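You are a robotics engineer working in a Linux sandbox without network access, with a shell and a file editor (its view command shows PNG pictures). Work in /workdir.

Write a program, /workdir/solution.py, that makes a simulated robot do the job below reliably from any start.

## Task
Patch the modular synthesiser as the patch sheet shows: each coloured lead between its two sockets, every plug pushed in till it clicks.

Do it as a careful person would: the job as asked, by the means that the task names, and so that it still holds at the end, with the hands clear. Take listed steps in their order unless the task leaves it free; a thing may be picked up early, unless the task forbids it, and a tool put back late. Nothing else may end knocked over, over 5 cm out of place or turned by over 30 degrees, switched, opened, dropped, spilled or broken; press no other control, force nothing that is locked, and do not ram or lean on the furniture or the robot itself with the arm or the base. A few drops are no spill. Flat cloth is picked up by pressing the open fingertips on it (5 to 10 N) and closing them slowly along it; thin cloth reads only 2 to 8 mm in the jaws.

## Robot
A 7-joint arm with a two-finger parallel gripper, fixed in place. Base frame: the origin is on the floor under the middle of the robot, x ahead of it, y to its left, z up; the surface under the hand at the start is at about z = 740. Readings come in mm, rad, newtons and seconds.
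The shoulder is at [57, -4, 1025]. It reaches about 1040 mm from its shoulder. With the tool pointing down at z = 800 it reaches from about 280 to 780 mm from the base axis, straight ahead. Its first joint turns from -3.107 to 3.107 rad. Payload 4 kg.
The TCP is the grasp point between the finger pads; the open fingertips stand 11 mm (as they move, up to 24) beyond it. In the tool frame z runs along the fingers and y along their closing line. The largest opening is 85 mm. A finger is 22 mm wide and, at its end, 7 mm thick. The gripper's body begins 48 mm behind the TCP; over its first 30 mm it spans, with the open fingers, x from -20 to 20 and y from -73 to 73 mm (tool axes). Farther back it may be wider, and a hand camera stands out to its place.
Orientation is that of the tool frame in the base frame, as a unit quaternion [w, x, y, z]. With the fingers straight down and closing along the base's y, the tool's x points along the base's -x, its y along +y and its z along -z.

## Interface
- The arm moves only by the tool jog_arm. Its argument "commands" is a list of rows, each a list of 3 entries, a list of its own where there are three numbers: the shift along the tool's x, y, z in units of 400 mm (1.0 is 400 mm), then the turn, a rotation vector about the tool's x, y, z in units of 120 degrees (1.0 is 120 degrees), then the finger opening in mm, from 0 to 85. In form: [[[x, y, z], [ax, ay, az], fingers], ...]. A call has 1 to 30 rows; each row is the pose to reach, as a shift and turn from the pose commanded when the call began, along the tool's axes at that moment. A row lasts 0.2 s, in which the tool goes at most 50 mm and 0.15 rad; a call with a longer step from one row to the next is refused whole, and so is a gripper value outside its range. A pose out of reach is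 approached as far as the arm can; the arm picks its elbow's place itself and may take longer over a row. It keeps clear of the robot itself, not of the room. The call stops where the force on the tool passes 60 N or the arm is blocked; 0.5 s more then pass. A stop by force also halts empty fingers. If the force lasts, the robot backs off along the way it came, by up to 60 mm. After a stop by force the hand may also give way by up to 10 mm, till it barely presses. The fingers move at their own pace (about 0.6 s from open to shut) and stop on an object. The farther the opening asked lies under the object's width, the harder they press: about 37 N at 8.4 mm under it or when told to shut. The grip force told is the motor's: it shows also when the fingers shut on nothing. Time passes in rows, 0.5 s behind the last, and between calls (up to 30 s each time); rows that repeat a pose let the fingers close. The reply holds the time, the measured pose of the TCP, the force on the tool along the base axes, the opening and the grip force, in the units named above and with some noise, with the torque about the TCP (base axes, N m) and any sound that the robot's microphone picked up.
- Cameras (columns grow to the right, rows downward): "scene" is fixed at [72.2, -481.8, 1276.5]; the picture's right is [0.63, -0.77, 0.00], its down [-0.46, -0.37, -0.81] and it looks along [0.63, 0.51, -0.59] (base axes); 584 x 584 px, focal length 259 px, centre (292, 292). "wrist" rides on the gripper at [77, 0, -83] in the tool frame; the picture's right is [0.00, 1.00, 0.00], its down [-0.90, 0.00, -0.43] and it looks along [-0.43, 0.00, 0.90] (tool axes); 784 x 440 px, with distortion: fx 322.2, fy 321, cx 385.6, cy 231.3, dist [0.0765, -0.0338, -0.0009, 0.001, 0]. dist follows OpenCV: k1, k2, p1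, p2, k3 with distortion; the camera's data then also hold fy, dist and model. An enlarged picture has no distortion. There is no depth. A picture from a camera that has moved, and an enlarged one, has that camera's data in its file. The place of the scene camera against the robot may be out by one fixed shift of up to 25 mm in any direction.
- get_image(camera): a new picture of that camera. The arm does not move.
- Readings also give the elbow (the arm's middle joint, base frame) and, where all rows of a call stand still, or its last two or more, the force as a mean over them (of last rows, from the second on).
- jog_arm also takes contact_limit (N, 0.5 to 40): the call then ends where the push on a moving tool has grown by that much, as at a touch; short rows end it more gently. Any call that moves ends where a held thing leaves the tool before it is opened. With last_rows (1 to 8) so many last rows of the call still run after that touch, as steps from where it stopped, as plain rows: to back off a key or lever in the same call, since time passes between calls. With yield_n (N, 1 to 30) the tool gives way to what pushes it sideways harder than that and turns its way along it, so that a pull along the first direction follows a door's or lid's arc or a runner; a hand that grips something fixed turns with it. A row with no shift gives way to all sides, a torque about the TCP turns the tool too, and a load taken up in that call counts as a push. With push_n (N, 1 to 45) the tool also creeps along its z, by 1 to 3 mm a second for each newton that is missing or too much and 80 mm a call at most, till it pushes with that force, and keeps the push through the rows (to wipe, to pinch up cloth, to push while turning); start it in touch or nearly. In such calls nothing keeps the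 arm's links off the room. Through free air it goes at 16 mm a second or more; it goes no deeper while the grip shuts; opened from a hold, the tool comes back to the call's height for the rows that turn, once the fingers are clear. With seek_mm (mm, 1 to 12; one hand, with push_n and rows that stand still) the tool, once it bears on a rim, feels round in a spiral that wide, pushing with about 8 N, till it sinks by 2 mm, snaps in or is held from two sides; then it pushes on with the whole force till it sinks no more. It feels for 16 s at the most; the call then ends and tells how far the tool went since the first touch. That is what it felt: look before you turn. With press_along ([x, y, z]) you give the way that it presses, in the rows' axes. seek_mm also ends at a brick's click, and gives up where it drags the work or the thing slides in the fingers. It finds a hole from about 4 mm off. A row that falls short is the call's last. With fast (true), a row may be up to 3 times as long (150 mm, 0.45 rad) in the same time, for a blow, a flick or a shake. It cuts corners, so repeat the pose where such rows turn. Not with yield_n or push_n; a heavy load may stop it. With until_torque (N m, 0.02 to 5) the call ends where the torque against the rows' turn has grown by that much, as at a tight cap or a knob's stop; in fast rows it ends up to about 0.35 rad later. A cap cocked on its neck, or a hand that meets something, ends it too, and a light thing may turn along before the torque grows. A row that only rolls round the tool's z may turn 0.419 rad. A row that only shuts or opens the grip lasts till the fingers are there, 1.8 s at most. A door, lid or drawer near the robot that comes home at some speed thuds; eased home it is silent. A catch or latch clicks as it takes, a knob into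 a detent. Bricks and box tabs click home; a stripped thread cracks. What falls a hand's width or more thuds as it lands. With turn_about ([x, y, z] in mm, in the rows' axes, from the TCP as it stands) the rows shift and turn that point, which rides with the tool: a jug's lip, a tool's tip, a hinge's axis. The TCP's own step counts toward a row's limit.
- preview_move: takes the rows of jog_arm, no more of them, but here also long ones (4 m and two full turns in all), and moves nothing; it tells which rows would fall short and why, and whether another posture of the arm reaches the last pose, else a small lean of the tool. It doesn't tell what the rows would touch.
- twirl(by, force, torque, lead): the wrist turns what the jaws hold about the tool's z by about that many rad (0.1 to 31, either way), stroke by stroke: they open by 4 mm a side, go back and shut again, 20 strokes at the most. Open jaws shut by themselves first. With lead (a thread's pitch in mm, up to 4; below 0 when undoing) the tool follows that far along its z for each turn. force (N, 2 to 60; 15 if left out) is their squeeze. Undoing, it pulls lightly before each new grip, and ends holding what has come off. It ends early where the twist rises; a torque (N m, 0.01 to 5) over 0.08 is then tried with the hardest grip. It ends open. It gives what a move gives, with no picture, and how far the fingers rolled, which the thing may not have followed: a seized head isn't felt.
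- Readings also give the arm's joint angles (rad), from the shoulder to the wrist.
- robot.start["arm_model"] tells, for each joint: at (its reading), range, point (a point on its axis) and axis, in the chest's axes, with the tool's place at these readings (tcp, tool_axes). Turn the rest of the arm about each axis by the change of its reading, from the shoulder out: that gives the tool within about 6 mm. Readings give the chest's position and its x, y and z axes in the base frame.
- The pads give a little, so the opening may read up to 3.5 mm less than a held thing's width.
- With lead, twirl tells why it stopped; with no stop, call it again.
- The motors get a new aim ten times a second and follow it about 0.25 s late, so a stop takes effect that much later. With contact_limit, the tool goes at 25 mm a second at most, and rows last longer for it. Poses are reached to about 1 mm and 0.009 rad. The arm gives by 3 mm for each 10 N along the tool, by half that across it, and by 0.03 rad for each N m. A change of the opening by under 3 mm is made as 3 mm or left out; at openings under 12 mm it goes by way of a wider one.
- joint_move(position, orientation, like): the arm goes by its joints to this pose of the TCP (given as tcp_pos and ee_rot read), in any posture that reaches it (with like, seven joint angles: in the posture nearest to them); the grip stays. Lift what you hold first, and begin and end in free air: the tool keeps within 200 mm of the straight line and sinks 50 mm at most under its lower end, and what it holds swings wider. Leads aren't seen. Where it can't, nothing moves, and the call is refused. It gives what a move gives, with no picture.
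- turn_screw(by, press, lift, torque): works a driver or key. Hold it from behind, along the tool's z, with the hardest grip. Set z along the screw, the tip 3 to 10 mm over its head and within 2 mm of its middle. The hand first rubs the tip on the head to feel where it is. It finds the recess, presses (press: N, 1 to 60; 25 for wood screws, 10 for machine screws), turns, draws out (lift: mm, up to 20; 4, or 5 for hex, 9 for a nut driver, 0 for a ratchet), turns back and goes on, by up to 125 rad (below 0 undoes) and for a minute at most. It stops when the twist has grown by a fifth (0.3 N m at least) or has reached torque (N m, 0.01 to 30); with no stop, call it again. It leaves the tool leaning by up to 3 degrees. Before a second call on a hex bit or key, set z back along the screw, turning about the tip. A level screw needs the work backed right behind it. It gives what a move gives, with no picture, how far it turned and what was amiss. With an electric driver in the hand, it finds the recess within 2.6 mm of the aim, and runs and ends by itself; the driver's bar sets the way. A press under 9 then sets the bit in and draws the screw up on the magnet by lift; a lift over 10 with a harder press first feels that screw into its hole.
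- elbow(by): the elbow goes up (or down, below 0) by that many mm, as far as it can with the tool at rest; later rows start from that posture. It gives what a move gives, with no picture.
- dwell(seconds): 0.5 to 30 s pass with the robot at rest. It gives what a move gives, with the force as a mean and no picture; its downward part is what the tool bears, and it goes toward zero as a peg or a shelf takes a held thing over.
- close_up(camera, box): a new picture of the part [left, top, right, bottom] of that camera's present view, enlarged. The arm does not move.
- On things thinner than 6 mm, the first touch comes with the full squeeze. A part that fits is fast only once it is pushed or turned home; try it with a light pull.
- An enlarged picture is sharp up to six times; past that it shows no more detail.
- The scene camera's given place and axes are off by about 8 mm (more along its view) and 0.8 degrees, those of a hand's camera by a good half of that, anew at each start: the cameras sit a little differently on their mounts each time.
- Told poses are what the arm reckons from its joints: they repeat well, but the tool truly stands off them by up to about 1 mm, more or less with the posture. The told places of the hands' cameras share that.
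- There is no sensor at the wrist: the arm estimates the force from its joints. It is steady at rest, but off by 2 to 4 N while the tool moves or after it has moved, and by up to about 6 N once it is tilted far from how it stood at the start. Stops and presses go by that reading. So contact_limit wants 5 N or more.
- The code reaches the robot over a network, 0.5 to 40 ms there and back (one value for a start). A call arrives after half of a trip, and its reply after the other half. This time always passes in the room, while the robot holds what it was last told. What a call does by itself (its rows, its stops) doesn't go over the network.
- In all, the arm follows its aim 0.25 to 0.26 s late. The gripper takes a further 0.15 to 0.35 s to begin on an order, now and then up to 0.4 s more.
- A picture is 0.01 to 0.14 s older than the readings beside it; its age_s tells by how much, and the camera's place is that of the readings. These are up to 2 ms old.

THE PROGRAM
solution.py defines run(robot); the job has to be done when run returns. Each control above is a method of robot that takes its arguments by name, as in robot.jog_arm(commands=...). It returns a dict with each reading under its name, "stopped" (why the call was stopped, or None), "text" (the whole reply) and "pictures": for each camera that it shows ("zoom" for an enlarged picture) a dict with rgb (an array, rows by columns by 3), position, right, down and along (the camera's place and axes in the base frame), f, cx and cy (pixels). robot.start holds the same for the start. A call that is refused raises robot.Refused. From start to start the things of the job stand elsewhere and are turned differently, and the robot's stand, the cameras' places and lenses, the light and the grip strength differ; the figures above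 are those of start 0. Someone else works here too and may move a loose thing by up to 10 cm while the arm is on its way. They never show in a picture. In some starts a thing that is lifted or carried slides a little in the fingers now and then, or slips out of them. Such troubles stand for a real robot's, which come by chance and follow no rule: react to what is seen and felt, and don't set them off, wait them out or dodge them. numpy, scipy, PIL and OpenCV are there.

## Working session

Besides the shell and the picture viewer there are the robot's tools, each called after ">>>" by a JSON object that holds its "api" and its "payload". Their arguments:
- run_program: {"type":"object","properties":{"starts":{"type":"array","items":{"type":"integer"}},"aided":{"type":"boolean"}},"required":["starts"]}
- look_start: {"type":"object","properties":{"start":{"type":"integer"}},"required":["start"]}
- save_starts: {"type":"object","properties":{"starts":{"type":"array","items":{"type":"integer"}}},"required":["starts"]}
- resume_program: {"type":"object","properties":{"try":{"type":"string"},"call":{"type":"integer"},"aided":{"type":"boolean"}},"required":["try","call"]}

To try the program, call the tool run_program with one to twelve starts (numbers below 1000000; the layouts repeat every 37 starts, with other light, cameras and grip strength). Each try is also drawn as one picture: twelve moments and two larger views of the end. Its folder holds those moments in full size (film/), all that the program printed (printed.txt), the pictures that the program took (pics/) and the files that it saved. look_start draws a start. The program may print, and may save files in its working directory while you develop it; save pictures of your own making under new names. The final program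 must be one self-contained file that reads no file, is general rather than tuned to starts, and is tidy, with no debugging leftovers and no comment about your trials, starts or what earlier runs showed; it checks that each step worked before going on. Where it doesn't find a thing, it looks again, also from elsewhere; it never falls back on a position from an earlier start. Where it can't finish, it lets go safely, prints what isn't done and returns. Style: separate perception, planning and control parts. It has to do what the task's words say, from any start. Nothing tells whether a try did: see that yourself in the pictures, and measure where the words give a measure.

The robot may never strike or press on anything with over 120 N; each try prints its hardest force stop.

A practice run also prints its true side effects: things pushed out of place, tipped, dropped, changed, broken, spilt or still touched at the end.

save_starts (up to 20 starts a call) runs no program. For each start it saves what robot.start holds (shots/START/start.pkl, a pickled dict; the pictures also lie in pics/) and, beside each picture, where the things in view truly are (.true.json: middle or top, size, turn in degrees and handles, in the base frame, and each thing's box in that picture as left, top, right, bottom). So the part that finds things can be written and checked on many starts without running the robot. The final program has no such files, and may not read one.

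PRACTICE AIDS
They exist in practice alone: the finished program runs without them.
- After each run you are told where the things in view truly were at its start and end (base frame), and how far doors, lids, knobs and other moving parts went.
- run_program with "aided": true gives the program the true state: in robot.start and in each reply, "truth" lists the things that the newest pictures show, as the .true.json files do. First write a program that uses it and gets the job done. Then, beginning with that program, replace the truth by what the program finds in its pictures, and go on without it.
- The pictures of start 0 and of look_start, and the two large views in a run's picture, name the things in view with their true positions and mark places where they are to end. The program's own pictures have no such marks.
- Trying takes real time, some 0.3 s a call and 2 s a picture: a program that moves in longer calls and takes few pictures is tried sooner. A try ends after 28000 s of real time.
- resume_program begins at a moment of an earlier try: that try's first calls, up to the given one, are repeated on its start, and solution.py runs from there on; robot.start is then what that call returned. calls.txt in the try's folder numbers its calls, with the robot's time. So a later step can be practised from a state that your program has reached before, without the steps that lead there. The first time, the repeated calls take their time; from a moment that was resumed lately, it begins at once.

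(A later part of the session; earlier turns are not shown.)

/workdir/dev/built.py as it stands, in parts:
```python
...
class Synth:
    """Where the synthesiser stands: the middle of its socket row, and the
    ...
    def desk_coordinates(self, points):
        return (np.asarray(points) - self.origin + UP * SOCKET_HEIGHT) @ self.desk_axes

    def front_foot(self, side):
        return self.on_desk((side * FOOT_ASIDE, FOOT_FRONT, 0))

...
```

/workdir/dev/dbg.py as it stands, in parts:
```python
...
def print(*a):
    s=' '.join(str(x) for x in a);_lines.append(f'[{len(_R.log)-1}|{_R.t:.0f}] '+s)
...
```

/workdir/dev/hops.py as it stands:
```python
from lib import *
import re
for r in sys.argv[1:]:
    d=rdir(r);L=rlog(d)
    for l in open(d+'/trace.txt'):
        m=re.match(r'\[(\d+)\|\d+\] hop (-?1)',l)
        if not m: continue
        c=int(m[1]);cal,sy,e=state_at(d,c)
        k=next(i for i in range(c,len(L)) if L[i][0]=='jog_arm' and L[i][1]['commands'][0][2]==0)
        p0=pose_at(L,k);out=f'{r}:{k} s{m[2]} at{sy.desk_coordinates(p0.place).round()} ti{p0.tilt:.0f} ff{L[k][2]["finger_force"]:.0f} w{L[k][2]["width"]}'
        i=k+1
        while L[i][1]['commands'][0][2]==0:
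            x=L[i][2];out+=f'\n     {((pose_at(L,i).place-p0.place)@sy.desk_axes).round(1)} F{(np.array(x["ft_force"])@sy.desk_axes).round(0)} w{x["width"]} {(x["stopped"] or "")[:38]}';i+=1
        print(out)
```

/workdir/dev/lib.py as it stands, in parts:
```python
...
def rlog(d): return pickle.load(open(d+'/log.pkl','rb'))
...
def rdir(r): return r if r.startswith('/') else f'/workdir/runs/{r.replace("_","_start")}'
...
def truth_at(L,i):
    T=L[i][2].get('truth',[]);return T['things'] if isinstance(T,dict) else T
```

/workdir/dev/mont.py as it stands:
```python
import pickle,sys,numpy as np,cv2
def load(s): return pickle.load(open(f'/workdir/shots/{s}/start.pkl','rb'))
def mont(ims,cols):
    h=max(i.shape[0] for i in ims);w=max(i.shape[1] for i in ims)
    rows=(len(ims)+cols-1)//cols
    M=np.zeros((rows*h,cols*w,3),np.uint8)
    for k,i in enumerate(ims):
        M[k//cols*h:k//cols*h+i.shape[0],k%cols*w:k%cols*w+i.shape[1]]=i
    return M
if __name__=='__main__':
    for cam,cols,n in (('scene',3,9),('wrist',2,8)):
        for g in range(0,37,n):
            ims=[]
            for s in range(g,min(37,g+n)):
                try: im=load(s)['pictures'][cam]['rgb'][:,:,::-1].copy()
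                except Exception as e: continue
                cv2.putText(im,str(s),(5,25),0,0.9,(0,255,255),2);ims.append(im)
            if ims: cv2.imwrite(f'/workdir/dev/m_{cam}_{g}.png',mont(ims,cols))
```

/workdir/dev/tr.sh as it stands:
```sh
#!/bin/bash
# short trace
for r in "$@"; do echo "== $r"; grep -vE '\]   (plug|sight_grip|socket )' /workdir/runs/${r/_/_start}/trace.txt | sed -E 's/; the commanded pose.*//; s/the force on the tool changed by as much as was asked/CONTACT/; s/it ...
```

```bash
cd /workdir/dev; R="029_126 029_129 029_151 029_161 029_162 029_167 029_175"; ./tr.sh $R | grep -v "Stopped, as\|unhook\|CONTACT" | cut -c1-110; python hops.py $R | paste - - | cut -c1-170; for r in $R; do python - <<E
from lib import *
d=rdir('$r');L=rlog(d);S=pickle.load(open(d+'/states.pkl','rb'));a,b=[Synth(s[1],s[2]) for s in S[:2]]
z=[t['centre'][2] for x in range(len(L)) for t in truth_at(L,x) if t['name'].startswith('mod')][-1]
print('$r',[(a.desk_coordinates(b.front_foot(s))-a.desk_coordinates(a.front_foot(s)))[:2].round() for s in (1,-1)],z)
E
done
```

```text
== 029_126
[18|56]   loop green -17 off None
[18|56] hop -1 [-27 -2.] [-21 -67.]
[43|144]   loop green -19 off 36
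== 029_129
[20|77]   loop red -27 off None
[20|77] hop 1 [ 41 -43.] [43 -1.]
[41|137]   loop red 9 off 33
== 029_151
[4|10] A look failed: joint_move was refused: it found no way there; nothing moved
[24|63]   loop green -23 off None
[24|63] hop -1 [-30 -1.] [-27 -49.]
[45|132]   loop green 17 off 27
== 029_161
[18|69]   loop green -22 off None
[18|69] hop -1 [-17 -1.] [-13 -55.]
[38|141]   loop green 23 off 28
== 029_162
[18|53]   loop red -11 off None
[18|53] hop 1 [ 67 -12.] [67 0.]
[24|81]  ~ the held thing left the tool
[24|81] Setback: the end of the case did not stay lifted
[34|114]   loop red -22 off 21
== 029_167
[18|64]   loop red 27 off None
[18|64]   loop green -19 off None
[18|64] hop -1 [-44 0.] [-44 -6.]
[24|92]  ~ the held thing left the tool
[24|92] Setback: the end of the case did not stay lifted
[34|113]   loop green -9 off 11
== 029_175
[18|65]   loop green -21 off None
[18|65] hop -1 [-22 -1.] [-20 -43.]
[35|128]   loop green 10 off 23
029_126:27 s-1 at[-223.   27.   58.] ti55 ff24 w14.1	     [-22.7 -76.5   6.2] F[7. 1. 1.] w14.1 
029_129:25 s1 at[220.  21.  71.] ti18 ff39 w14.0	     [ 34.1 -52.6   4.1] F[-17.  -7.   3.] w14.0 
029_151:33 s-1 at[-223.   28.   58.] ti55 ff38 w13.9	     [-19.4 -56.1   3.2] F[12. -4. -7.] w13.9 
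029_161:27 s-1 at[-223.   26.   63.] ti-42 ff30 w14.0	     [-18.  -58.8   2.6] F[-3. -2. -3.] w14.0 
029_162:23 s1 at[223.  22.  72.] ti18 ff35 w14.0	     [ 56.8 -23.2  22. ] F[1. 0. 3.] w0.0 stopped in row 11: the held thing left
029_167:23 s-1 at[-222.   21.   71.] ti18 ff31 w13.9	     [-52.7 -21.8  41.1] F[ 1.  0. -1.] w0.0 stopped in row 11: the held thing left
029_175:23 s-1 at[-224.   21.   71.] ti18 ff29 w13.9	     [-16.  -49.    2.5] F[  4.  -3. -10.] w13.9 
029_126 [array([-24.,  -2.]), array([-18., -69.])] 804.0
029_129 [array([ 31., -50.]), array([34.,  3.])] 806.0
029_151 [array([-19.,  -1.]), array([-15., -51.])] 804.0
029_161 [array([-18.,  -2.]), array([-15., -53.])] 804.0
029_162 [array([ 23., -11.]), array([24.,  5.])] 804.0
029_167 [array([-12.,   3.]), array([-12., -13.])] 804.0
029_175 [array([-16.,  -1.]), array([-13., -44.])] 804.0
```

```bash
cd /workdir/dev; wc -l src/*.py; cat mk.sh; ls /workdir; ls /workdir/dev
```

```text
   244 src/00_head.py
   133 src/10_view.py
   141 src/20_panel.py
    56 src/30_sheet.py
    72 src/34_desk.py
   198 src/35_plugs.py
    95 src/40_scene.py
   254 src/50_kin.py
   248 src/55_paths.py
   328 src/60_choice.py
   141 src/70_arm.py
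   652 src/80_job.py
  2562 total
#!/bin/bash
# mk.sh [maxrounds] [experiment file] -> debug build ; mk.sh final -> clean build
cd /workdir/dev
if [ "$1" = final ]; then cat src/*.py > ../solution.py; else cat src/*.py dbg.py $2 | sed "s/_MAXROUNDS=99/_MAXROUNDS=${1:-99}/" > ../solution.py; fi
python -c "import ast;ast.parse(open('/workdir/solution.py').read())"; wc -l ../solution.py
dev
pics
runs
shots
solution.py
start0
a.txt
b.txt
base.py
built.py
cal0.npy
cal0.pkl
dbg.py
e1.py
e2.py
ed.py
ev.py
ex1.py
ex2.py
ex3.py
ex4.py
exlib.py
exp.py
exp_feet.py
exp_lift.py
geo.py
gr.py
gr2.py
gr3.py
grips.pkl
hops.py
kin.py
lay.py
lib.py
logwrap.py
m_scene_0.png
m_scene_18.png
m_scene_27.png
m_scene_36.png
m_scene_9.png
m_wrist_0.png
m_wrist_16.png
m_wrist_24.png
m_wrist_32.png
m_wrist_8.png
mk.sh
mkrise.py
mksee.py
mont.py
o.png
o2.png
off.py
offplan.py
p1.png
p3.png
p32.png
p36.png
p4.png
q.py
rp.py
seemont.py
sh.py
show.py
src
src_v1
src_v2
src_v3
src_v4
src_v5
src_v6
stops.py
synths.pkl
t.py
t1.py
t2.py
top.py
tq.py
tr.sh
why.py
x_bend.py
x_flip.py
x_hop.py
x_lift.py
x_see.py
```

```bash
cd /workdir/dev; cat src/80_job.py
```

```text
# =============================================================================
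# Control: looking
# =============================================================================

# Looks, as (target in desk coordinates, azimuth against the synthesiser's, tilt, distance).
DESK_LOOKS = (((0, 60, 20), 0, 6, 400), ((-370, 50, 0), 20, 0, 400), ((370, 50, 0), -25, 0, 400))
PANEL_LOOKS = (((-60, 0, 57), -45, 22, 340), ((60, 0, 57), 30, 22, 340))
SHEET_LOOKS = (((0, -260, 200), -5, 40, 480), ((0, -260, 200), -20, 35, 420), ((0, -260, 160), 15, 45, 540))
SEARCH_LOOKS = (((-150, 120, 0), -30, 0, 330), ((150, 120, 0), -60, 0, 330),
                ((-480, -20, 0), 0, 15, 430), ((480, -20, 0), -40, 15, 430))

# Looks at a seated plug, as (azimuth against the synthesiser's, tilt, distance).
SOCKET_LOOKS = ((-55, 0, 280), (35, -8, 280))

# Ways to shake off a cord, as (opening of the fingers, twist of the hand).
SHAKES = ((WIDE_OPEN, 0), (GRASP_OPENING, 45), (WIDE_OPEN, -90), (GRASP_OPENING, -45), (WIDE_OPEN, 135))


class GiveUp(Exception):
    """The job cannot go on."""


class Lookout:
    """Takes the hand camera about, and keeps what it has shown."""

    def __init__(self, arm):
        self.arm = arm
        self.kinematics = arm.kinematics
        self.synth = None
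        self.scene = None
        self.views = []
        self.patch = {}

    @property
    def desk_z(self):
        return self.synth.desk_z if self.synth else NOMINAL_DESK_Z

    # ---- going about with empty fingers

    def rise(self):
        """Take the hand up to where the arm may swing, shaking off any cord that holds it back."""
        for opening, twist in SHAKES:
            try:
                return self.climb(contact_limit=CORD_LIMIT)
            except Contact:
                self.shake(opening, twist)
        return self.climb()

    def climb(self, **options):
        """Go up; where the arm falls short, unwind the wrist and try again."""
        for turn, aside in ((0, 0), (25, 0), (25, 80), (-25, 80)):
            pose = self.arm.pose
            if pose.place[2] > self.desk_z + TRAVEL_HEIGHT - 15:
                return
            clear = self.kinematics.within_reach(pose.at_height(max(pose.place[2], self.desk_z + 120)))
            bearing = self.kinematics.bearing(pose.place)
            above = Pose(pose.place + heading(bearing - math.copysign(90, bearing)) * aside,
                         pose.azimuth - turn * np.sign(self.arm.joints[-1]))
            with contextlib.suppress(Shortfall):
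                return self.arm.follow([*([] if turn else [clear]), overhead(self.kinematics, above, self.desk_z)],
                                       **options)
        if self.arm.pose.place[2] < self.desk_z + CARRY_HEIGHT:
            raise Setback("the hand could not be raised")

    def shake(self, opening, twist):
        """Ease the pull of a cord that hangs on the hand, and work the fingers and the wrist to be rid of it."""
        pose = self.arm.pose
        eased = pose.shifted(-UP * np.clip(pose.place[2] - self.desk_z - 110, 0, 35))
        turned = self.kinematics.within_reach(replace(eased, azimuth=eased.azimuth + twist))
        if all(clears_things(step, opening, self.synth) for step in (eased, turned)):
            self.arm.nudge_to(eased, 15.0)
            self.arm.set_opening(opening)
            self.arm.nudge_to(turned, 15.0, contact_limit=CORD_LIMIT)

    def travel(self, pose, posture):
        """Go by the joints; to flip the wrist, or where the arm finds no way, by postures high over the desk."""
        self.rise()
        if not needs_flip(self.arm.joints, posture):
            with contextlib.suppress(Setback):
                return self.arm.swing_to(posture, pose)
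        for waypoint in self.kinematics.waypoints(self.arm.joints, posture):
            self.arm.swing_to(waypoint)
        self.arm.swing_to(posture, pose)

    def face(self, target, azimuth, tilt, distance):
        """Point the camera at the target; returns whether the arm got there."""
        pose, postures = reachable_viewpoint(self.kinematics, self.desk_z, target, azimuth, tilt, distance)
        for posture in sorted(postures, key=lambda joints: (100 * self.kinematics.strain(joints)
                                                            + np.abs(joints - self.arm.joints).sum())):
            try:
                self.travel(pose, posture)
                self.arm.set_opening(WIDE_OPEN)
                return True
            except Setback as setback:
                print("A look failed:", setback)
        return False

    def looks(self, table):
        for target, azimuth, tilt, distance in table:
            if self.face(self.synth.on_desk(target), self.synth.azimuth + azimuth, tilt, distance):
                yield self.arm.view()

    # ---- the synthesiser and its sheet

    def search_synth(self, view):
        """Find the synthesiser in that picture, or else look round for it."""
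        bearing = self.kinematics.bearing(self.synth.origin if self.synth else self.arm.pose.place)

        def views():
            if view:
                yield view
            for turn, reach in [*grid((0, -30, 30), (560, 430)), *grid((-60, 60), (520,))]:
                target = self.kinematics.shoulder * (1, 1, 0) + heading(bearing + turn) * reach
                if self.face(target + UP * (self.desk_z + SOCKET_HEIGHT), bearing + turn - 10, 5, 430):
                    yield self.arm.view()

        for seen in views():
            synth = find_synth(seen, self.synth)
            if synth:
                self.synth = synth
                return
        raise GiveUp("the synthesiser was not found")

    def calibrate(self):
        """Fit the camera's mount and the panel together, from views that agree on where the panel is."""
        for _ in range(3):
            views = list(self.looks(PANEL_LOOKS + DESK_LOOKS[::-1]))
            self.arm.calibration.mount = np.zeros(6)
            synth = self.synth
            for reach in (9, 3.5, 3.5):
                synth, _ = fit_synth(views, synth, reach, height_doubt=10, calibrate=True)
            close = views[:len(PANEL_LOOKS)] + views[-1:]
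            if all(count_of(LAMPS, match_marks(view, synth, 2.5)[0]) >= 3 for view in close):
                self.synth = synth
                self.arm.calibration.learn_wood(views, synth)
                return
            self.search_synth(views[-1] if views else None)
        raise GiveUp("the panel could not be measured")

    def read_patch(self):
        for target, azimuth, tilt, distance in SHEET_LOOKS:
            target = self.synth.on_desk(target)
            if self.face(target, self.synth.azimuth + azimuth, tilt, distance):
                for zoom in (1.7, 1.2):
                    self.patch = read_sheet(self.arm.close_view(target, zoom), self.synth) or {}
                    if self.patch:
                        return
        raise GiveUp("the patch sheet could not be read")

    # ---- the leads

    def look_at_panel(self):
        self.views = list(self.looks(DESK_LOOKS[:1]))
        self.search_synth(self.views[0] if self.views else None)

    def socket_gap(self, number, colour):
        """How far that plug stands out from home, by close looks; None where it is not in the socket."""
        target = self.synth.plug_at(number, colour).place
        views = [self.arm.close_view(target, 2.5) for azimuth, tilt, distance in SOCKET_LOOKS
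                 if self.face(target, self.synth.azimuth + azimuth, tilt, distance)]
        return seated_gap(views or self.views, self.synth, number, colour)

    def look_at_leads(self, seated, thorough):
        """Look at the desk: at less where a begun lead's other plug is in sight, at more where plugs are not."""
        colours = list(seated.values())
        edge = self.scene.edge if self.scene else None
        if edge and self.views and not thorough:
            self.scene = Scene.seen_in(self.views, self.synth, seated, edge)
            if any(np.linalg.norm(plug.place - self.synth.origin) < 330
                   for colour in colours for plug in self.scene.loose[colour]):
                return
        self.views += self.looks(DESK_LOOKS[1:])
        self.scene = Scene.seen_in(self.views, self.synth, seated, edge)
        for look in SEARCH_LOOKS:
            if any(colours.count(colour) + len(self.scene.loose[colour]) < 2 for colour in self.patch):
                self.views += self.looks([look])
                self.scene = Scene.seen_in(self.views, self.synth, seated, self.scene.edge)

    # ---- things near the fingers

    def sight_plug(self, plug, earlier_views):
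        """The plug as a close look, and those before it, show it; and the picture."""
        view = self.arm.close_view(plug.place, 2.0)
        found, score = plug_on_desk(view, plug.colour, plug.place)
        if score < 0.3:
            raise Setback(f"the {plug.colour} plug is not where it was seen")
        found, agreement = plug_close_up([*earlier_views, view], found, self.desk_z)
        if agreement < 0.4 or abs(wrap(found.azimuth - plug.azimuth)) > 40:
            raise Setback(f"the {plug.colour} plug does not lie as it was seen")
        return found, view

    def sight_grip(self, taken):
        """How the plug sits between the fingers now (None where that does not show), and the picture."""
        pose = self.arm.pose
        view = self.arm.close_view(pose.to_base(taken.point(-12)), 2.5)
        return held_plug(view, pose, taken), view

    def sight_socket(self, number, view):
        """The panel, shifted to where that socket's ring shows, or else the marks round it; or None."""
        offset = socket_offset(view, self.synth, number)
        if offset is not None:
            return replace(self.synth, origin=self.synth.origin + offset)
        synth, marks = fit_synth([self.arm.view()], self.synth, 3.9, height_doubt=0.5)
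        return synth if len(marks) >= 4 else None


# =============================================================================
# Control: handling
# =============================================================================

SEEKING_FORCE, PUSH_FORCES, RESTING_FORCE = 30.0, (30.0, 45.0), 5.0
LIGHT_PULL, FIRM_PULL = 8.0, 35.0
SAFE_MARGIN = 55.0

# The pull at which each stage of a move is stopped; those without one go smoothly instead.
STAGE_LIMITS = {"shift": 9.0, "draw": 9.0, "lift": CORD_LIMIT, "approach": CORD_LIMIT}


class Hand:
    """Picks plugs up, carries them, and pushes them home."""

    def __init__(self, arm, lookout):
        self.arm = arm
        self.lookout = lookout
        self.kinematics = arm.kinematics
        self.trail = []
        self.entered = {}
        self.clicked = set()

    @property
    def synth(self):
        return self.lookout.synth

    # ---- taking and leaving

    def pick_up(self, move):
        """Take the move's plug off the desk; returns the grip."""
        arm, desk_z = self.arm, self.synth.desk_z
        self.lookout.travel(overhead(self.kinematics, move.grasp(desk_z), desk_z), move.posture)
        arm.set_opening(GRASP_OPENING + 12)
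        views = []
        for i in range(len(CLOSE_LOOKS)):
            arm.follow([close_looks(self.kinematics, move.grasp(desk_z), self.synth)[i]], stride=25.0)
            plug, view = self.lookout.sight_plug(move.plug, views)
            views.append(view)
            move = replace(move, plug=plug)
        arm.set_opening(GRASP_OPENING)
        self.come_down(move.grasp(desk_z), views)
        grip = move.plug.in_tool(arm.pose)
        self.trail = [arm.pose]
        arm.set_opening(0.0)
        if not arm.holds_plug:
            raise Setback(f"the fingers shut to {arm.width:.1f} mm on the {move.plug.colour} plug")
        return grip

    def come_down(self, grasp, views):
        """Bring the open fingers to a grasp, down where the fewest cords are in the way and then along the plug."""
        def hindrance(pose):
            cords = lead_volume(views, finger_ways(pose, self.synth.desk_z)).any(axis=1).sum()
            return cords + np.linalg.norm(pose.place - grasp.place) / 8

        for pose in sorted(ways_in(self.kinematics, grasp, self.synth), key=hindrance)[:3]:
            self.arm.follow([self.kinematics.within_reach(pose.shifted(UP * 30))], stride=25.0)
            if self.arm.lower_to(pose, TOUCH_LIMIT) < 2.0:
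                if pose is not grasp:
                    self.arm.creep([grasp], CORD_LIMIT)
                return
            self.arm.follow([self.arm.pose.shifted(UP * 20)])
        raise Setback("the fingers did not get down beside the plug")

    def let_go(self):
        """Open the fingers a little and draw them off what they held."""
        self.arm.set_opening(GRASP_OPENING)
        self.trail = []
        pose = self.arm.pose
        with contextlib.suppress(Shortfall):
            self.arm.follow([pose.shifted(unit(UP - pose.axes[:, 2]) * 35)], stride=15.0)

    # ---- carrying

    def carry(self, corners, limit):
        """Take the held plug through the corners, noting the way so that it can be brought back."""
        path = fine_path(self.kinematics, self.arm.pose.turned_near(self.trail[-1].azimuth), corners, 25.0)
        try:
            if limit:
                self.arm.creep(path, limit)
            else:
                self.arm.follow(path, stride=25.0, smoothing=6)
        finally:
            reached = self.arm.pose
            nearest = np.argmin([row_count(reached.turned_near(pose.azimuth), pose, 25.0) for pose in path])
            self.trail += path[:nearest + 1]
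        if not self.arm.holds_plug:
            raise Setback("the plug has slipped out of the fingers")

    def bring_back(self):
        """Take the held plug back along its way till it is low over the desk, and set it down well inside the edge."""
        scene, way = self.lookout.scene, []
        for pose in self.trail[-2::-1] or self.trail:
            way.append(pose)
            lowered = pose.at_height(self.trail[0].place[2] + 1.5)
            if pose.place[2] < self.synth.desk_z + 60 and clears_things(lowered, GRASP_OPENING, self.synth):
                break
        self.arm.follow(way, stride=25.0)
        inner = lowered.shifted(-scene.edge[1] * max(0.0, SAFE_MARGIN - scene.edge_margin(lowered.place)))
        if clears_things(inner, GRASP_OPENING, self.synth) and not self.kinematics.overreach(inner):
            self.arm.nudge_to(inner.at_height(self.arm.pose.place[2]), 15.0, contact_limit=CORD_LIMIT)
            lowered = replace(lowered, place=self.arm.pose.at_height(lowered.place[2]).place)
        self.arm.lower_to(lowered, TOUCH_LIMIT)

    def lay_down(self, planner, number, grip, twin_place):
        """Lay the plug that is held before that socket on the desk; returns whether there was a way."""
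        seated = [self.synth.socket(other) for other, colour in self.entered.items() if colour == grip.colour]
        tilt = np.clip(math.degrees(math.atan2(grip.axis[2], -grip.axis[0])), -10, 30)
< truncated lines 317-325 >
...:
        """With the pin in its socket, push straight on till the plug clicks; returns whether it did."""
        clicks = self.arm.clicks
        for force in PUSH_FORCES:
            self.arm.press(self.synth.inward, force)
            if self.arm.clicks > clicks:
                self.clicked.add(number)
                break
        self.arm.press(self.synth.inward, RESTING_FORCE)
        return self.arm.clicks > clicks

    def draw_out(self, number, limit):
        """Pull the held plug out of its socket with no more than that force; returns whether it came."""
        start = self.arm.pose
        self.arm.nudge_to(start.shifted(-self.synth.inward * STANDOFF), 4.0, contact_limit=limit)
        if (start.place - self.arm.pose.place) @ self.synth.inward < PIN_LENGTH + 10 or not self.arm.holds_plug:
            return False
        del self.entered[number]
        self.clicked.discard(number)
        return True

    def aim(self, number, taken):
        """Bring the pin close to that socket in two steps, each after a look at both; returns the last pose."""
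        grip = synth = None
        for gap in (PIN_LENGTH + 23, PIN_LENGTH + 3):
            seen, view = self.lookout.sight_grip(taken)
            grip, synth = seen or grip, self.lookout.sight_socket(number, view) or synth
            if synth is None:
                raise Setback("the panel is not where it was seen")
            pose = inserting_pose(self.kinematics, synth, grip or taken, number, gap)
            if pose is None or not self.arm.holds_plug:
                raise Setback(f"the {taken.colour} plug is not held properly")
            self.arm.creep([pose], CORD_LIMIT)
        return pose

    def insert(self, number, grip):
        """From before the socket, bring the pin into it and push it home; one that does not click comes out again."""
        arm, inward = self.arm, self.synth.inward
        for _ in range(3):
            pose = self.aim(number, grip)
            clicks = arm.clicks
            arm.press(inward, SEEKING_FORCE, seek_mm=4)
            travelled = (arm.pose.place - pose.place) @ inward
            if arm.clicks > clicks or travelled > 12:
                self.entered[number] = grip.colour
                if arm.clicks > clicks:
                    return self.clicked.add(number)
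                arm.nudge_to(pose.shifted(inward * (travelled - 1)), 10.0)
                if self.push_home(number) or not self.draw_out(number, LIGHT_PULL):
                    return None
            else:
                arm.follow([pose.shifted(-inward * (STANDOFF - PIN_LENGTH))], stride=10.0)
        raise Setback(f"the plug did not go home in socket {number}")

    def take_seated(self, number, gap):
        """Take hold of the plug that stands so far out of that socket; returns the grip."""
        colour = self.entered[number]
        level = lying_plug(colour, np.zeros(3), 0, 0)
        for tilt in (22.0, 27.0, 18.0, 14.0, *STRETCHING_TILTS):
            grip = level.in_tool(grasp_pose(level, tilt, False, 0).shifted(np.array([-3.0, 0, -3.0])))
            pose = holding(grip, self.synth.plug_at(number, colour, max(gap, 0.0)))
            way = approach_from_above(self.kinematics, self.synth.desk_z, [
                pose.shifted(UP * 45), pose, *(pose.shifted(self.synth.inward * far) for far in (gap + 6, -STANDOFF))])
            if way:
                self.lookout.travel(*way)
                self.arm.set_opening(GRASP_OPENING)
                self.arm.follow([pose.shifted(UP * 45)], stride=25.0)
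                self.arm.lower_to(pose, TOUCH_LIMIT)
                self.arm.set_opening(0.0)
                if not self.arm.holds_plug:
                    raise Setback(f"the fingers did not get hold of the plug in socket {number}")
                return grip
        raise Setback(f"the plug in socket {number} is out of reach")

    # ---- whole steps

    def make(self, move, planner):
        """Make a move; where it fails, put the plug down before the Setback goes on."""
        taken = grip = self.pick_up(move)
        stage = None
        try:
            self.carry([self.kinematics.within_reach(self.trail[0].shifted(UP * 25))], CORD_LIMIT)
            grip = self.lookout.sight_grip(taken)[0] or taken
            if move.socket and not inserting_pose(self.kinematics, self.synth, grip, move.socket, STANDOFF):
                raise Setback("the plug sits too far turned in the fingers")
            start = self.arm.pose.turned_near(self.trail[-1].azimuth)
            for stage, corners in move.stages(self.synth, self.kinematics, start, grip).items():
                if stage == "lower":
                    self.arm.lower_to(corners[-1].shifted(UP), TOUCH_LIMIT)
                else:
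                    self.carry(corners, STAGE_LIMITS.get(stage))
            if move.socket:
                self.insert(move.socket, taken)
        except Setback:
            if self.arm.holds_something and move.socket not in self.entered:
                if stage not in ("cross", "lay", "approach") or not self.lay_down(planner, move.socket, grip, move.park):
                    self.bring_back()
            raise
        self.let_go()

    def press_again(self, number, gap):
        """Push on a plug that is in its socket but not home."""
        self.take_seated(number, gap)
        self.push_home(number)
        self.let_go()

    def unplug(self, number, gap, planner):
        """Take a plug out of its socket again, and lay it on the desk."""
        grip = self.take_seated(number, gap)
        if not self.draw_out(number, FIRM_PULL):
            raise Setback(f"the plug did not come out of socket {number}")
        if not self.lay_down(planner, number, grip, None):
            self.insert(number, grip)
        self.let_go()

    # ---- the case

    def take_case(self, side, goal):
        """Take hold of the sloping edge of that cheek: low down or, where a plug is in the way, higher up."""
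        arm, inward = self.arm, self.synth.inward
        crowded = (SOCKET_COUNT if side > 0 else 1) in self.entered
        approach = cheek_approach(self.kinematics, self.synth, side, 40.0 if crowded else -15.0, goal)
        if approach is None:
            raise Setback("the end of the case is out of reach")
        grasp, way = approach
        self.lookout.travel(*way)
        arm.set_opening(GRASP_OPENING)
        arm.follow([grasp.shifted(-inward * 30), grasp.shifted(-inward * 10)], stride=25.0)
        arm.nudge_to(grasp.shifted(inward * 8), 2.0, contact_limit=6)
        arm.set_opening(0.0)
        if abs(arm.width - CHEEK_WIDTH) > 3:
            raise Setback("the fingers did not get hold of the case")

    def hop(self, side, goal):
        """Tip the case by that end and set it down in the goal's stand, so that its foot steps over a cord."""
        self.take_case(side, goal)
        corners = [self.arm.pose, *hop_corners(self.synth, self.arm.pose, goal)]
        rows = [pose for leg, stride in zip(zip(corners, corners[1:]), (7.0, 10.0, 7.0))
                for pose in [*resampled(leg, stride), leg[1]]]
        if self.arm.jog(rows):
            raise Setback("the end of the case did not stay lifted")
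        self.let_go()

    def get_clear(self):
        try:
            if self.arm.opening == 0:
                self.let_go()
            self.lookout.rise()
        except Setback as setback:
            print("The hand could not be drawn back:", setback)


# =============================================================================
# Control: the job
# =============================================================================

MOST_ROUNDS, MOST_IDLE_ROUNDS, MOST_SECOND_TRIES = 60, 16, 4

# So many hops are made over a cord that looks caught, so many over one that was felt to be, and so many back.
MOST_HOPS_BY_SIGHT, MOST_HOPS, MOST_RETURNS = 3, 5, 3

# A case that hops have left farther than this from where it stood is put back.
MOST_DISPLACEMENT = 40.0

# How far a plug may seem to stand out: one that has clicked, in a far look, and one that has not, in close ones.
CLICKED_GAP, SILENT_GAP = 6.0, 2.0


@dataclass
class Hop:
    """A hop of the case: the lead to be freed, the end that was held, the stand before, and the tries at regaining it."""
    colour: str
    side: int
    stand: Synth
    returns: int = 0


class Job:
    """Looks, lets the planner choose a move, makes it, and looks again, till every plug is home."""

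    def __init__(self, robot):
        self.arm = Arm(robot)
        self.lookout = Lookout(self.arm)
        self.hand = Hand(self.arm, self.lookout)
        self.start_view = View(robot.start["pictures"]["wrist"], self.arm.calibration)
        self.history = History()
        self.gaps = {}
        self.pressed = set()
        self.snagged = set()
        self.second_tries = collections.Counter()
        self.hops = collections.Counter()
        self.last_hop = None

    def is_home(self, number):
        gap = self.gaps.get(number, math.inf)
        return gap < CLICKED_GAP if number in self.hand.clicked else gap < SILENT_GAP and number in self.pressed

    def unfinished(self):
        """The sockets that do not yet have their plug home, with the colour that belongs there."""
        return {number: colour for colour, sockets in self.lookout.patch.items() for number in sockets
                if not self.is_home(number)}

    def check_sockets(self):
        """Measure how far each plug that was put in stands out; where there is doubt, look closely."""
        self.lookout.look_at_panel()
        self.gaps = {}
        for number, colour in list(self.hand.entered.items()):
            gap = seated_gap(self.lookout.views, self.lookout.synth, number, colour)
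            if gap is None or gap > CLICKED_GAP or number not in self.hand.clicked:
                gap = self.lookout.socket_gap(number, colour)
            if gap is None:
                del self.hand.entered[number]
                self.hand.clicked.discard(number)
            else:
                self.gaps[number] = gap
        self.pressed &= set(self.gaps)

    def unhook(self, planner, colour, side):
        """Step that foot of the case out of the loop of that cord."""
        stand = self.last_hop.stand if self.last_hop else planner.synth
        self.hops[colour] += 1
        self.snagged.discard(colour)
        goal = planner.hop_goal(colour, side, stand)
        if goal is None:
            raise Setback(f"there is no room to step the case over the {colour} cord")
        self.last_hop = Hop(colour, side, stand)
        self.hand.hop(side, goal)

    def case_astray(self):
        """Whether hops have left the case out of place, and it is yet to be put back."""
        hop = self.last_hop
        return hop and hop.returns < MOST_RETURNS and self.lookout.synth.distance_from(hop.stand) > MOST_DISPLACEMENT

    def restore_case(self):
        self.last_hop.returns += 1
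        self.hand.hop(self.last_hop.side, self.last_hop.stand)

    def redo(self, number, planner):
        """Take the plug out of that socket, so that it can be put in afresh."""
        self.pressed.discard(number)
        self.second_tries[number] = 0
        self.hand.unplug(number, self.gaps[number], planner)

    def attempt(self, move, planner):
        self.history.note(move, planner.synth)
        try:
            self.hand.make(move, planner)
        except Setback as setback:
            self.history.failures.append(move.plug)
            if isinstance(setback, Contact):
                self.snagged.add(move.plug.colour)
            raise

    def finish_lead(self, number, planner, thorough):
        """Go on with the lead whose first plug is in that socket; where its other plug cannot be had, start afresh."""
        colour = self.hand.entered[number]
        move = planner.best_move(colour) if self.second_tries[number] < MOST_SECOND_TRIES else None
        if move:
            self.second_tries[number] += 1
            self.attempt(move, planner)
        elif thorough:
            self.redo(number, planner)
        else:
            raise Setback(f"the other {colour} plug cannot be taken")

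    def begin_lead(self, planner):
        """Begin the next lead, once no cord lies round a foot of the case."""
        if self.case_astray() and self.last_hop.colour not in planner.waiting:
            return self.restore_case()
        for colour in sorted(planner.waiting):
            most_hops, leeway = (MOST_HOPS, 20.0) if colour in self.snagged else (MOST_HOPS_BY_SIGHT, 4.0)
            side = planner.scene.ringed_foot(colour, leeway)
            if side and self.hops[colour] < most_hops:
                return self.unhook(planner, colour, side)
        move = planner.next_move()
        if move:
            return self.attempt(move, planner)
        raise Setback("no loose plug can be taken")

    def one_step(self, thorough):
        """Do the next step towards the patch."""
        entered = self.hand.entered
        unsure = [number for number in entered if not self.is_home(number)]
        if unsure and unsure[0] not in self.pressed:
            self.pressed.add(unsure[0])
            return self.hand.press_again(unsure[0], self.gaps[unsure[0]])
        self.lookout.look_at_leads(dict(entered), thorough)
        planner = Planner(self.lookout.scene, self.lookout.patch, self.arm.kinematics, self.history)
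        begun = [number for number, colour in entered.items() if planner.free_sockets(colour)]
        if unsure:
            return self.redo(unsure[0], planner)
        if begun:
            return self.finish_lead(begun[0], planner, thorough)
        return self.begin_lead(planner)

    def work(self):
        self.lookout.search_synth(self.start_view)
        self.lookout.calibrate()
        self.lookout.read_patch()
        fewest, idle_rounds, thorough = math.inf, 0, True
        for _ in range(MOST_ROUNDS):
            self.check_sockets()
            left = len(self.unfinished())
            if not left and not self.case_astray():
                return
            idle_rounds = 0 if left < fewest else idle_rounds + 1
            fewest = min(fewest, left)
            if idle_rounds > MOST_IDLE_ROUNDS:
                break
            try:
                self.one_step(thorough)
                thorough = False
            except Setback as setback:
                print("Setback:", setback)
                self.hand.get_clear()
                thorough = True
        raise GiveUp("too many steps failed")


def run(robot):
    job = Job(robot)
    try:
        job.work()
        print("Patched:", ", ".join(f"{colour} {a} to {b}" for colour, (a, b) in job.lookout.patch.items()))
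    except (GiveUp, Setback) as reason:
        job.hand.get_clear()
        left = ", ".join(f"{colour} in socket {number}" for number, colour in job.unfinished().items())
        print(f"Stopped, as {reason}. Not done: {left or 'the whole patch'}.")
```

```bash
cd /workdir/dev; cat src/00_head.py src/40_scene.py
```

```text
"""Patch a modular synthesiser as its patch sheet shows.

The hand camera is calibrated on the front panel, the sheet is read, and the
leads are fitted one by one.  A lead is lifted by one plug, its free plug is
laid down on a clear part of the desk, and both plugs are then pushed home.

The file has four parts: geometry, perception, planning and control.
Lengths are in mm, forces in N, and angles in degrees unless named otherwise.
"""
import collections
import contextlib
import functools
import itertools
import math
from dataclasses import dataclass, replace

import cv2
import numpy as np
from scipy.optimize import least_squares
from scipy.spatial.transform import Rotation

# =============================================================================
# Geometry: the shapes of the things, and frames
# =============================================================================

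UP = np.array([0.0, 0.0, 1.0])
NOMINAL_DESK_Z = 740.0

# The front panel, in panel axes: along the socket row, up the slope, outward.
SOCKET_COUNT = 12
SOCKET_PITCH = 36.0
SOCKET_HEIGHT = 57.0
PANEL_SLOPE = 55.0
MODULE_EDGES = (-216.0, -144.0, -72.0, 36.0, 108.0, 216.0)
MODULES = tuple(zip(MODULE_EDGES, MODULE_EDGES[1:]))
RINGS = np.array([[(i - 5.5) * SOCKET_PITCH, 0.0, 0.0] for i in range(SOCKET_COUNT)])
LAMPS = np.array([[(a + b) / 2, 49.8, 1.5] for a, b in MODULES])
SCREWS = np.array([[x, y, 0.6] for a, b in MODULES for x in (a + 5, b - 5) for y in (-28.1, 79.1)])

# The case, measured from the middle of the socket row.
CASE_HALF_WIDTH = 230.0
CASE_FRONT = 23.0
CASE_BACK = 146.0
CASE_HEIGHT = 128.0
CHEEK_WIDTH = 14.0
FOOT_ASIDE, FOOT_FRONT, FOOT_BACK = 190.0, -2.0, -122.0

# A plug, measured along its axis backward from the shoulder behind the pin.
PIN_LENGTH = 30.0
BODY_FRONT, BODY_BACK, BOOT_END = 6.2, 33.9, 44.0
BODY_RADIUS = 7.1
PLUG_WIDTH = 15.0
AXIS_HEIGHT = 7.3
GRIP_POINT = 21.0
CORD_LENGTH = {"red": 350.0, "yellow": 410.0, "blue": 350.0, "green": 350.0, "purple": 350.0}

# The hand, in tool axes.
CAMERA_PLACE = np.array([77.0, 0.0, -83.0])
CAMERA_LEAN = 25.6
FINGER_TIP = 23.5
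FINGER_HALF_WIDTH = 11.0
FINGER_THICKNESS = 13.5


def unit(vector):
    return np.asarray(vector, float) / np.linalg.norm(vector)


def heading(azimuth):
    """The level unit vector with that azimuth."""
    angle = math.radians(azimuth)
    return np.array([math.cos(angle), math.sin(angle), 0.0])


def direction(azimuth, pitch):
    """The unit vector with that azimuth that rises by pitch."""
    angle = math.radians(pitch)
    return heading(azimuth) * math.cos(angle) + UP * math.sin(angle)


def azimuth_of(vector):
    return math.degrees(math.atan2(vector[1], vector[0]))


def wrap(angle):
    return (angle + 180.0) % 360.0 - 180.0


def turn_matrix(rotation_vector):
    return cv2.Rodrigues(np.asarray(rotation_vector, float))[0]


def turn_vector(matrix):
    return Rotation.from_matrix(matrix).as_rotvec()


@dataclass(frozen=True)
class Pose:
    """A pose of the tool.

    The hand camera looks toward the azimuth, the fingers tilt from straight
    down toward it, and lean to its left.
    """
    place: np.ndarray
    azimuth: float
    tilt: float = 0.0
    lean: float = 0.0

    @property
    def axes(self):
        left = heading(self.azimuth + 90)
        fingers = direction(self.azimuth, self.tilt - 90)
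        upright = np.column_stack([np.cross(left, fingers), left, fingers])
        return turn_matrix(heading(self.azimuth) * math.radians(self.lean)) @ upright

    @staticmethod
    def from_axes(place, axes):
        back = np.cross(axes[:, 1], UP)
        lean = math.degrees(math.asin(axes[2, 1]))
        tilt = math.degrees(math.asin(np.clip(axes[:, 2] @ unit(back), -1, 1)))
        return Pose(np.asarray(place, float), azimuth_of(back), tilt, lean)

    def shifted(self, shift):
        return replace(self, place=self.place + shift)

    def at_height(self, z):
        return self.shifted(UP * (z - self.place[2]))

    def turned_near(self, azimuth):
        """The same pose, its azimuth written as near as can be to the given one."""
        return replace(self, azimuth=azimuth + wrap(self.azimuth - azimuth))

    def blend(self, other, share):
        mix = lambda a, b: a + (b - a) * share
        return Pose(mix(self.place, other.place), mix(self.azimuth, other.azimuth),
                    mix(self.tilt, other.tilt), mix(self.lean, other.lean))

    def to_base(self, points):
        return self.place + np.asarray(points) @ self.axes.T

    def to_tool(self, points):
        return (np.asarray(points) - self.place) @ self.axes


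@dataclass(frozen=True)
class Synth:
    """Where the synthesiser stands: the middle of its socket row, and the
    azimuth in which one looks at its panel."""
    origin: np.ndarray
    azimuth: float

    @property
    def desk_z(self):
        return self.origin[2] - SOCKET_HEIGHT

    @property
    def panel_axes(self):
        along, slope = heading(self.azimuth - 90), direction(self.azimuth, PANEL_SLOPE)
        return np.column_stack([along, slope, np.cross(along, slope)])

    @property
    def inward(self):
        return -self.panel_axes[:, 2]

    @property
    def desk_axes(self):
        return np.column_stack([heading(self.azimuth - 90), -heading(self.azimuth), UP])

    def on_panel(self, points):
        return self.origin + np.asarray(points) @ self.panel_axes.T

    def socket(self, number):
        return self.on_panel(RINGS[number - 1])

    def plug_at(self, number, colour, gap=0.0):
        """A plug in line with that socket, its shoulder so far from home."""
        return Plug(colour, self.socket(number) - self.inward * (GRIP_POINT + gap), self.inward)

    def on_desk(self, points):
        """Base coordinates of (to the right, in front of the sockets, over the desk)."""
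        return self.origin - UP * SOCKET_HEIGHT + np.asarray(points) @ self.desk_axes.T

    def desk_coordinates(self, points):
        return (np.asarray(points) - self.origin + UP * SOCKET_HEIGHT) @ self.desk_axes

    def front_foot(self, side):
        return self.on_desk((side * FOOT_ASIDE, FOOT_FRONT, 0))

    def moved(self, side, right, back):
        """The case slid to the right, with that end (1 right, -1 left) swung back about the far hind foot."""
        pivot, angle = self.on_desk((-side * FOOT_ASIDE, FOOT_BACK, 0)), side * back / (2 * FOOT_ASIDE)
        return Synth(pivot + turn_matrix(UP * angle) @ (self.origin - pivot) + self.desk_axes[:, 0] * right,
                     self.azimuth + math.degrees(angle))

    def distance_from(self, other):
        """How far the middle of the case is from where it is in the other stand."""
        middle = (0, (CASE_FRONT - CASE_BACK) / 2, 0)
        return math.dist(self.on_desk(middle), other.on_desk(middle))

    def tipped(self, pose, angle):
        """Where a hand that holds the case goes when the case is tipped back on its hind feet."""
        pivot, turn = self.on_desk((0, FOOT_BACK, 0)), turn_matrix(heading(self.azimuth + 90) * math.radians(angle))
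        return Pose.from_axes(pivot + turn @ (pose.place - pivot), turn @ pose.axes).turned_near(pose.azimuth)

    def carried(self, pose, other):
        """Where a hand that holds the case goes when the case is moved to the other stand."""
        return replace(pose, place=other.on_desk(self.desk_coordinates(pose.place)),
                       azimuth=pose.azimuth + wrap(other.azimuth - self.azimuth))

    def case_distance(self, points):
        """How far the points are outside the case (a lower bound near its edges)."""
        right, front, height = np.moveaxis(self.desk_coordinates(points), -1, 0)
        cheek = np.where(np.abs(right) > MODULE_EDGES[-1] - 3, 4.0, 0.0)
        panel = (np.asarray(points) - self.origin) @ self.panel_axes[:, 2] - cheek
        return np.maximum.reduce([np.abs(right) - CASE_HALF_WIDTH, front - CASE_FRONT,
                                  -front - CASE_BACK, height - CASE_HEIGHT, panel])


@dataclass(frozen=True)
class Plug:
    """A plug: the place of its grip point, and the way that its pin points."""
    colour: str
    place: np.ndarray
    axis: np.ndarray

    @property
    def azimuth(self):
        return azimuth_of(self.axis)

    @property
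    def pitch(self):
        return math.degrees(math.asin(np.clip(self.axis[2], -1, 1)))

    def point(self, behind_shoulder):
        """Points on the axis, so far behind the shoulder."""
        return self.place + np.multiply.outer(GRIP_POINT - np.asarray(behind_shoulder), self.axis)

    def in_tool(self, pose):
        return Plug(self.colour, pose.to_tool(self.place), self.axis @ pose.axes)

    def in_base(self, pose):
        return Plug(self.colour, pose.to_base(self.place), pose.axes @ self.axis)




# =============================================================================
# Perception: the whole scene
# =============================================================================

@dataclass(frozen=True)
class Scene:
    """What a round of looks has shown: the colours in the sockets, the loose plugs, and maps of the cords."""
    synth: Synth
    edge: tuple
    seated: dict
    loose: dict
    maps: dict

    @staticmethod
    def seen_in(views, synth, seated, edge=None):
        loose = {}
        for colour in LEAD_CHROMA:
            plugs = distinct_plugs([found for view in views for found in loose_plugs(view, synth, colour)])
            loose[colour] = plugs[:2 - list(seated.values()).count(colour)]
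        if edge is None:
            inside = [plug.place for plugs in loose.values() for plug in plugs]
            edge = front_edge(views, synth, np.array([synth.on_desk((0, 100, 0)), *inside]))
        return Scene(synth, edge, seated, loose, lead_maps(views, synth))

    def edge_margin(self, points):
        """How far the points lie inside the desk's front edge."""
        return (self.edge[0] - np.asarray(points)) @ self.edge[1]

    def covered(self, points, colours):
        """For each point, how far leads of those colours lie there."""
        right, front, _ = self.synth.desk_coordinates(points).T
        rows = np.clip((front - DESK_FRONT[0]) / DESK_CELL + 0.5, 0, len(DESK_FRONT) - 1).astype(int)
        columns = np.clip((right - DESK_RIGHT[0]) / DESK_CELL + 0.5, 0, len(DESK_RIGHT) - 1).astype(int)
        return sum((self.maps[colour][rows, columns] for colour in colours), np.zeros(len(rows)))

    def plug_distance(self, points, ignored):
        """The least level distance from the points to the axis of a loose plug."""
        stations = np.linspace(-PIN_LENGTH, BOOT_END, 20)
        axes = [plug.point(stations) for plugs in self.loose.values() for plug in plugs
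                if not any(plug is other for other in ignored)]
        if not axes:
            return math.inf
        return np.linalg.norm((np.vstack(axes)[:, None] - points)[..., :2], axis=-1).min()

    def lies_under(self, colour, other):
        """Whether the other lead crosses over this one, which then shows in two pieces there."""
        masks = [(self.maps[name] > 0.4).astype(np.uint8) for name in (colour, other)]
        meetings = cv2.dilate(cv2.dilate(masks[0], disc(2)) & cv2.dilate(masks[1], disc(2)), disc(4))
        count, labels = cv2.connectedComponents(meetings)
        pieces = np.zeros(2)
        for label in range(1, count):
            pieces += [cv2.connectedComponents(mask * (labels == label))[0] for mask in masks]
        return pieces[0] > pieces[1]

    def entries(self, colour):
        """The places, in desk coordinates, where a cord of that colour goes under the case."""
        half, front = CASE_HALF_WIDTH + 10, CASE_FRONT + 10
        corners = [(-half, -CASE_BACK, 0), (-half, front, 0), (half, front, 0), (half, -CASE_BACK, 0)]
        ring = np.vstack([np.linspace(a, b, int(math.dist(a, b))) for a, b in zip(corners, corners[1:])])
        shown = np.flatnonzero(self.covered(self.synth.on_desk(ring), [colour]) > 0.4)
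        return [ring[run].mean(axis=0) for run in np.split(shown, np.flatnonzero(np.diff(shown) > 6) + 1)
                if len(run) > 1]

    def hidden_loop(self, colour):
        """The likely outline of a lead whose cord runs under the case and out again; or None.

        Both strands are taken to run on as they go in, and to meet in a curve as long as the rest of the cord.
        """
        places = self.synth.desk_coordinates(np.reshape([plug.place for plug in self.loose[colour]], (-1, 3)))
        pairs = list(itertools.permutations(self.entries(colour), 2))
        if len(places) < 2 or not pairs:
            return None
        ends = np.array(min(pairs, key=lambda pair: sum(map(math.dist, places, pair))))
        strands = (ends - places) * (1, 1, 0)
        lengths = np.linalg.norm(strands, axis=1, keepdims=True)
        hidden = CORD_LENGTH[colour] + 2 * (BOOT_END - GRIP_POINT) - lengths.sum()
        ahead = (ends - ends.mean(axis=0)) @ unit(strands.sum(axis=0))
        t = np.linspace(0, 1, 21)
        weights = np.column_stack([math.comb(5, k) * t ** k * (1 - t) ** (5 - k) for k in range(6)])
        corners = [ends + strands / lengths * np.maximum(reach - ahead, 0)[:, None] for reach in range(0, 200, 2)]
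        curves = [weights @ [ends[0], first, first, last, last, ends[1]] for first, last in corners]
        curve = min(curves, key=lambda points: abs(np.linalg.norm(np.diff(points, axis=0), axis=1).sum() - hidden))
        return cv2.convexHull(self.synth.on_desk(np.vstack([places, curve]))[:, :2].astype(np.float32))

    def ringed_foot(self, colour, leeway):
        """The side (1 right, -1 left, else 0) of the front foot round which that cord may lie."""
        loop = self.hidden_loop(colour)
        return next((side for side in (1, -1)
                     if loop is not None and distance_outside(loop, self.synth.front_foot(side)) < leeway), 0)


def distance_outside(outline, point):
    return -cv2.pointPolygonTest(outline, (float(point[0]), float(point[1])), True)
```

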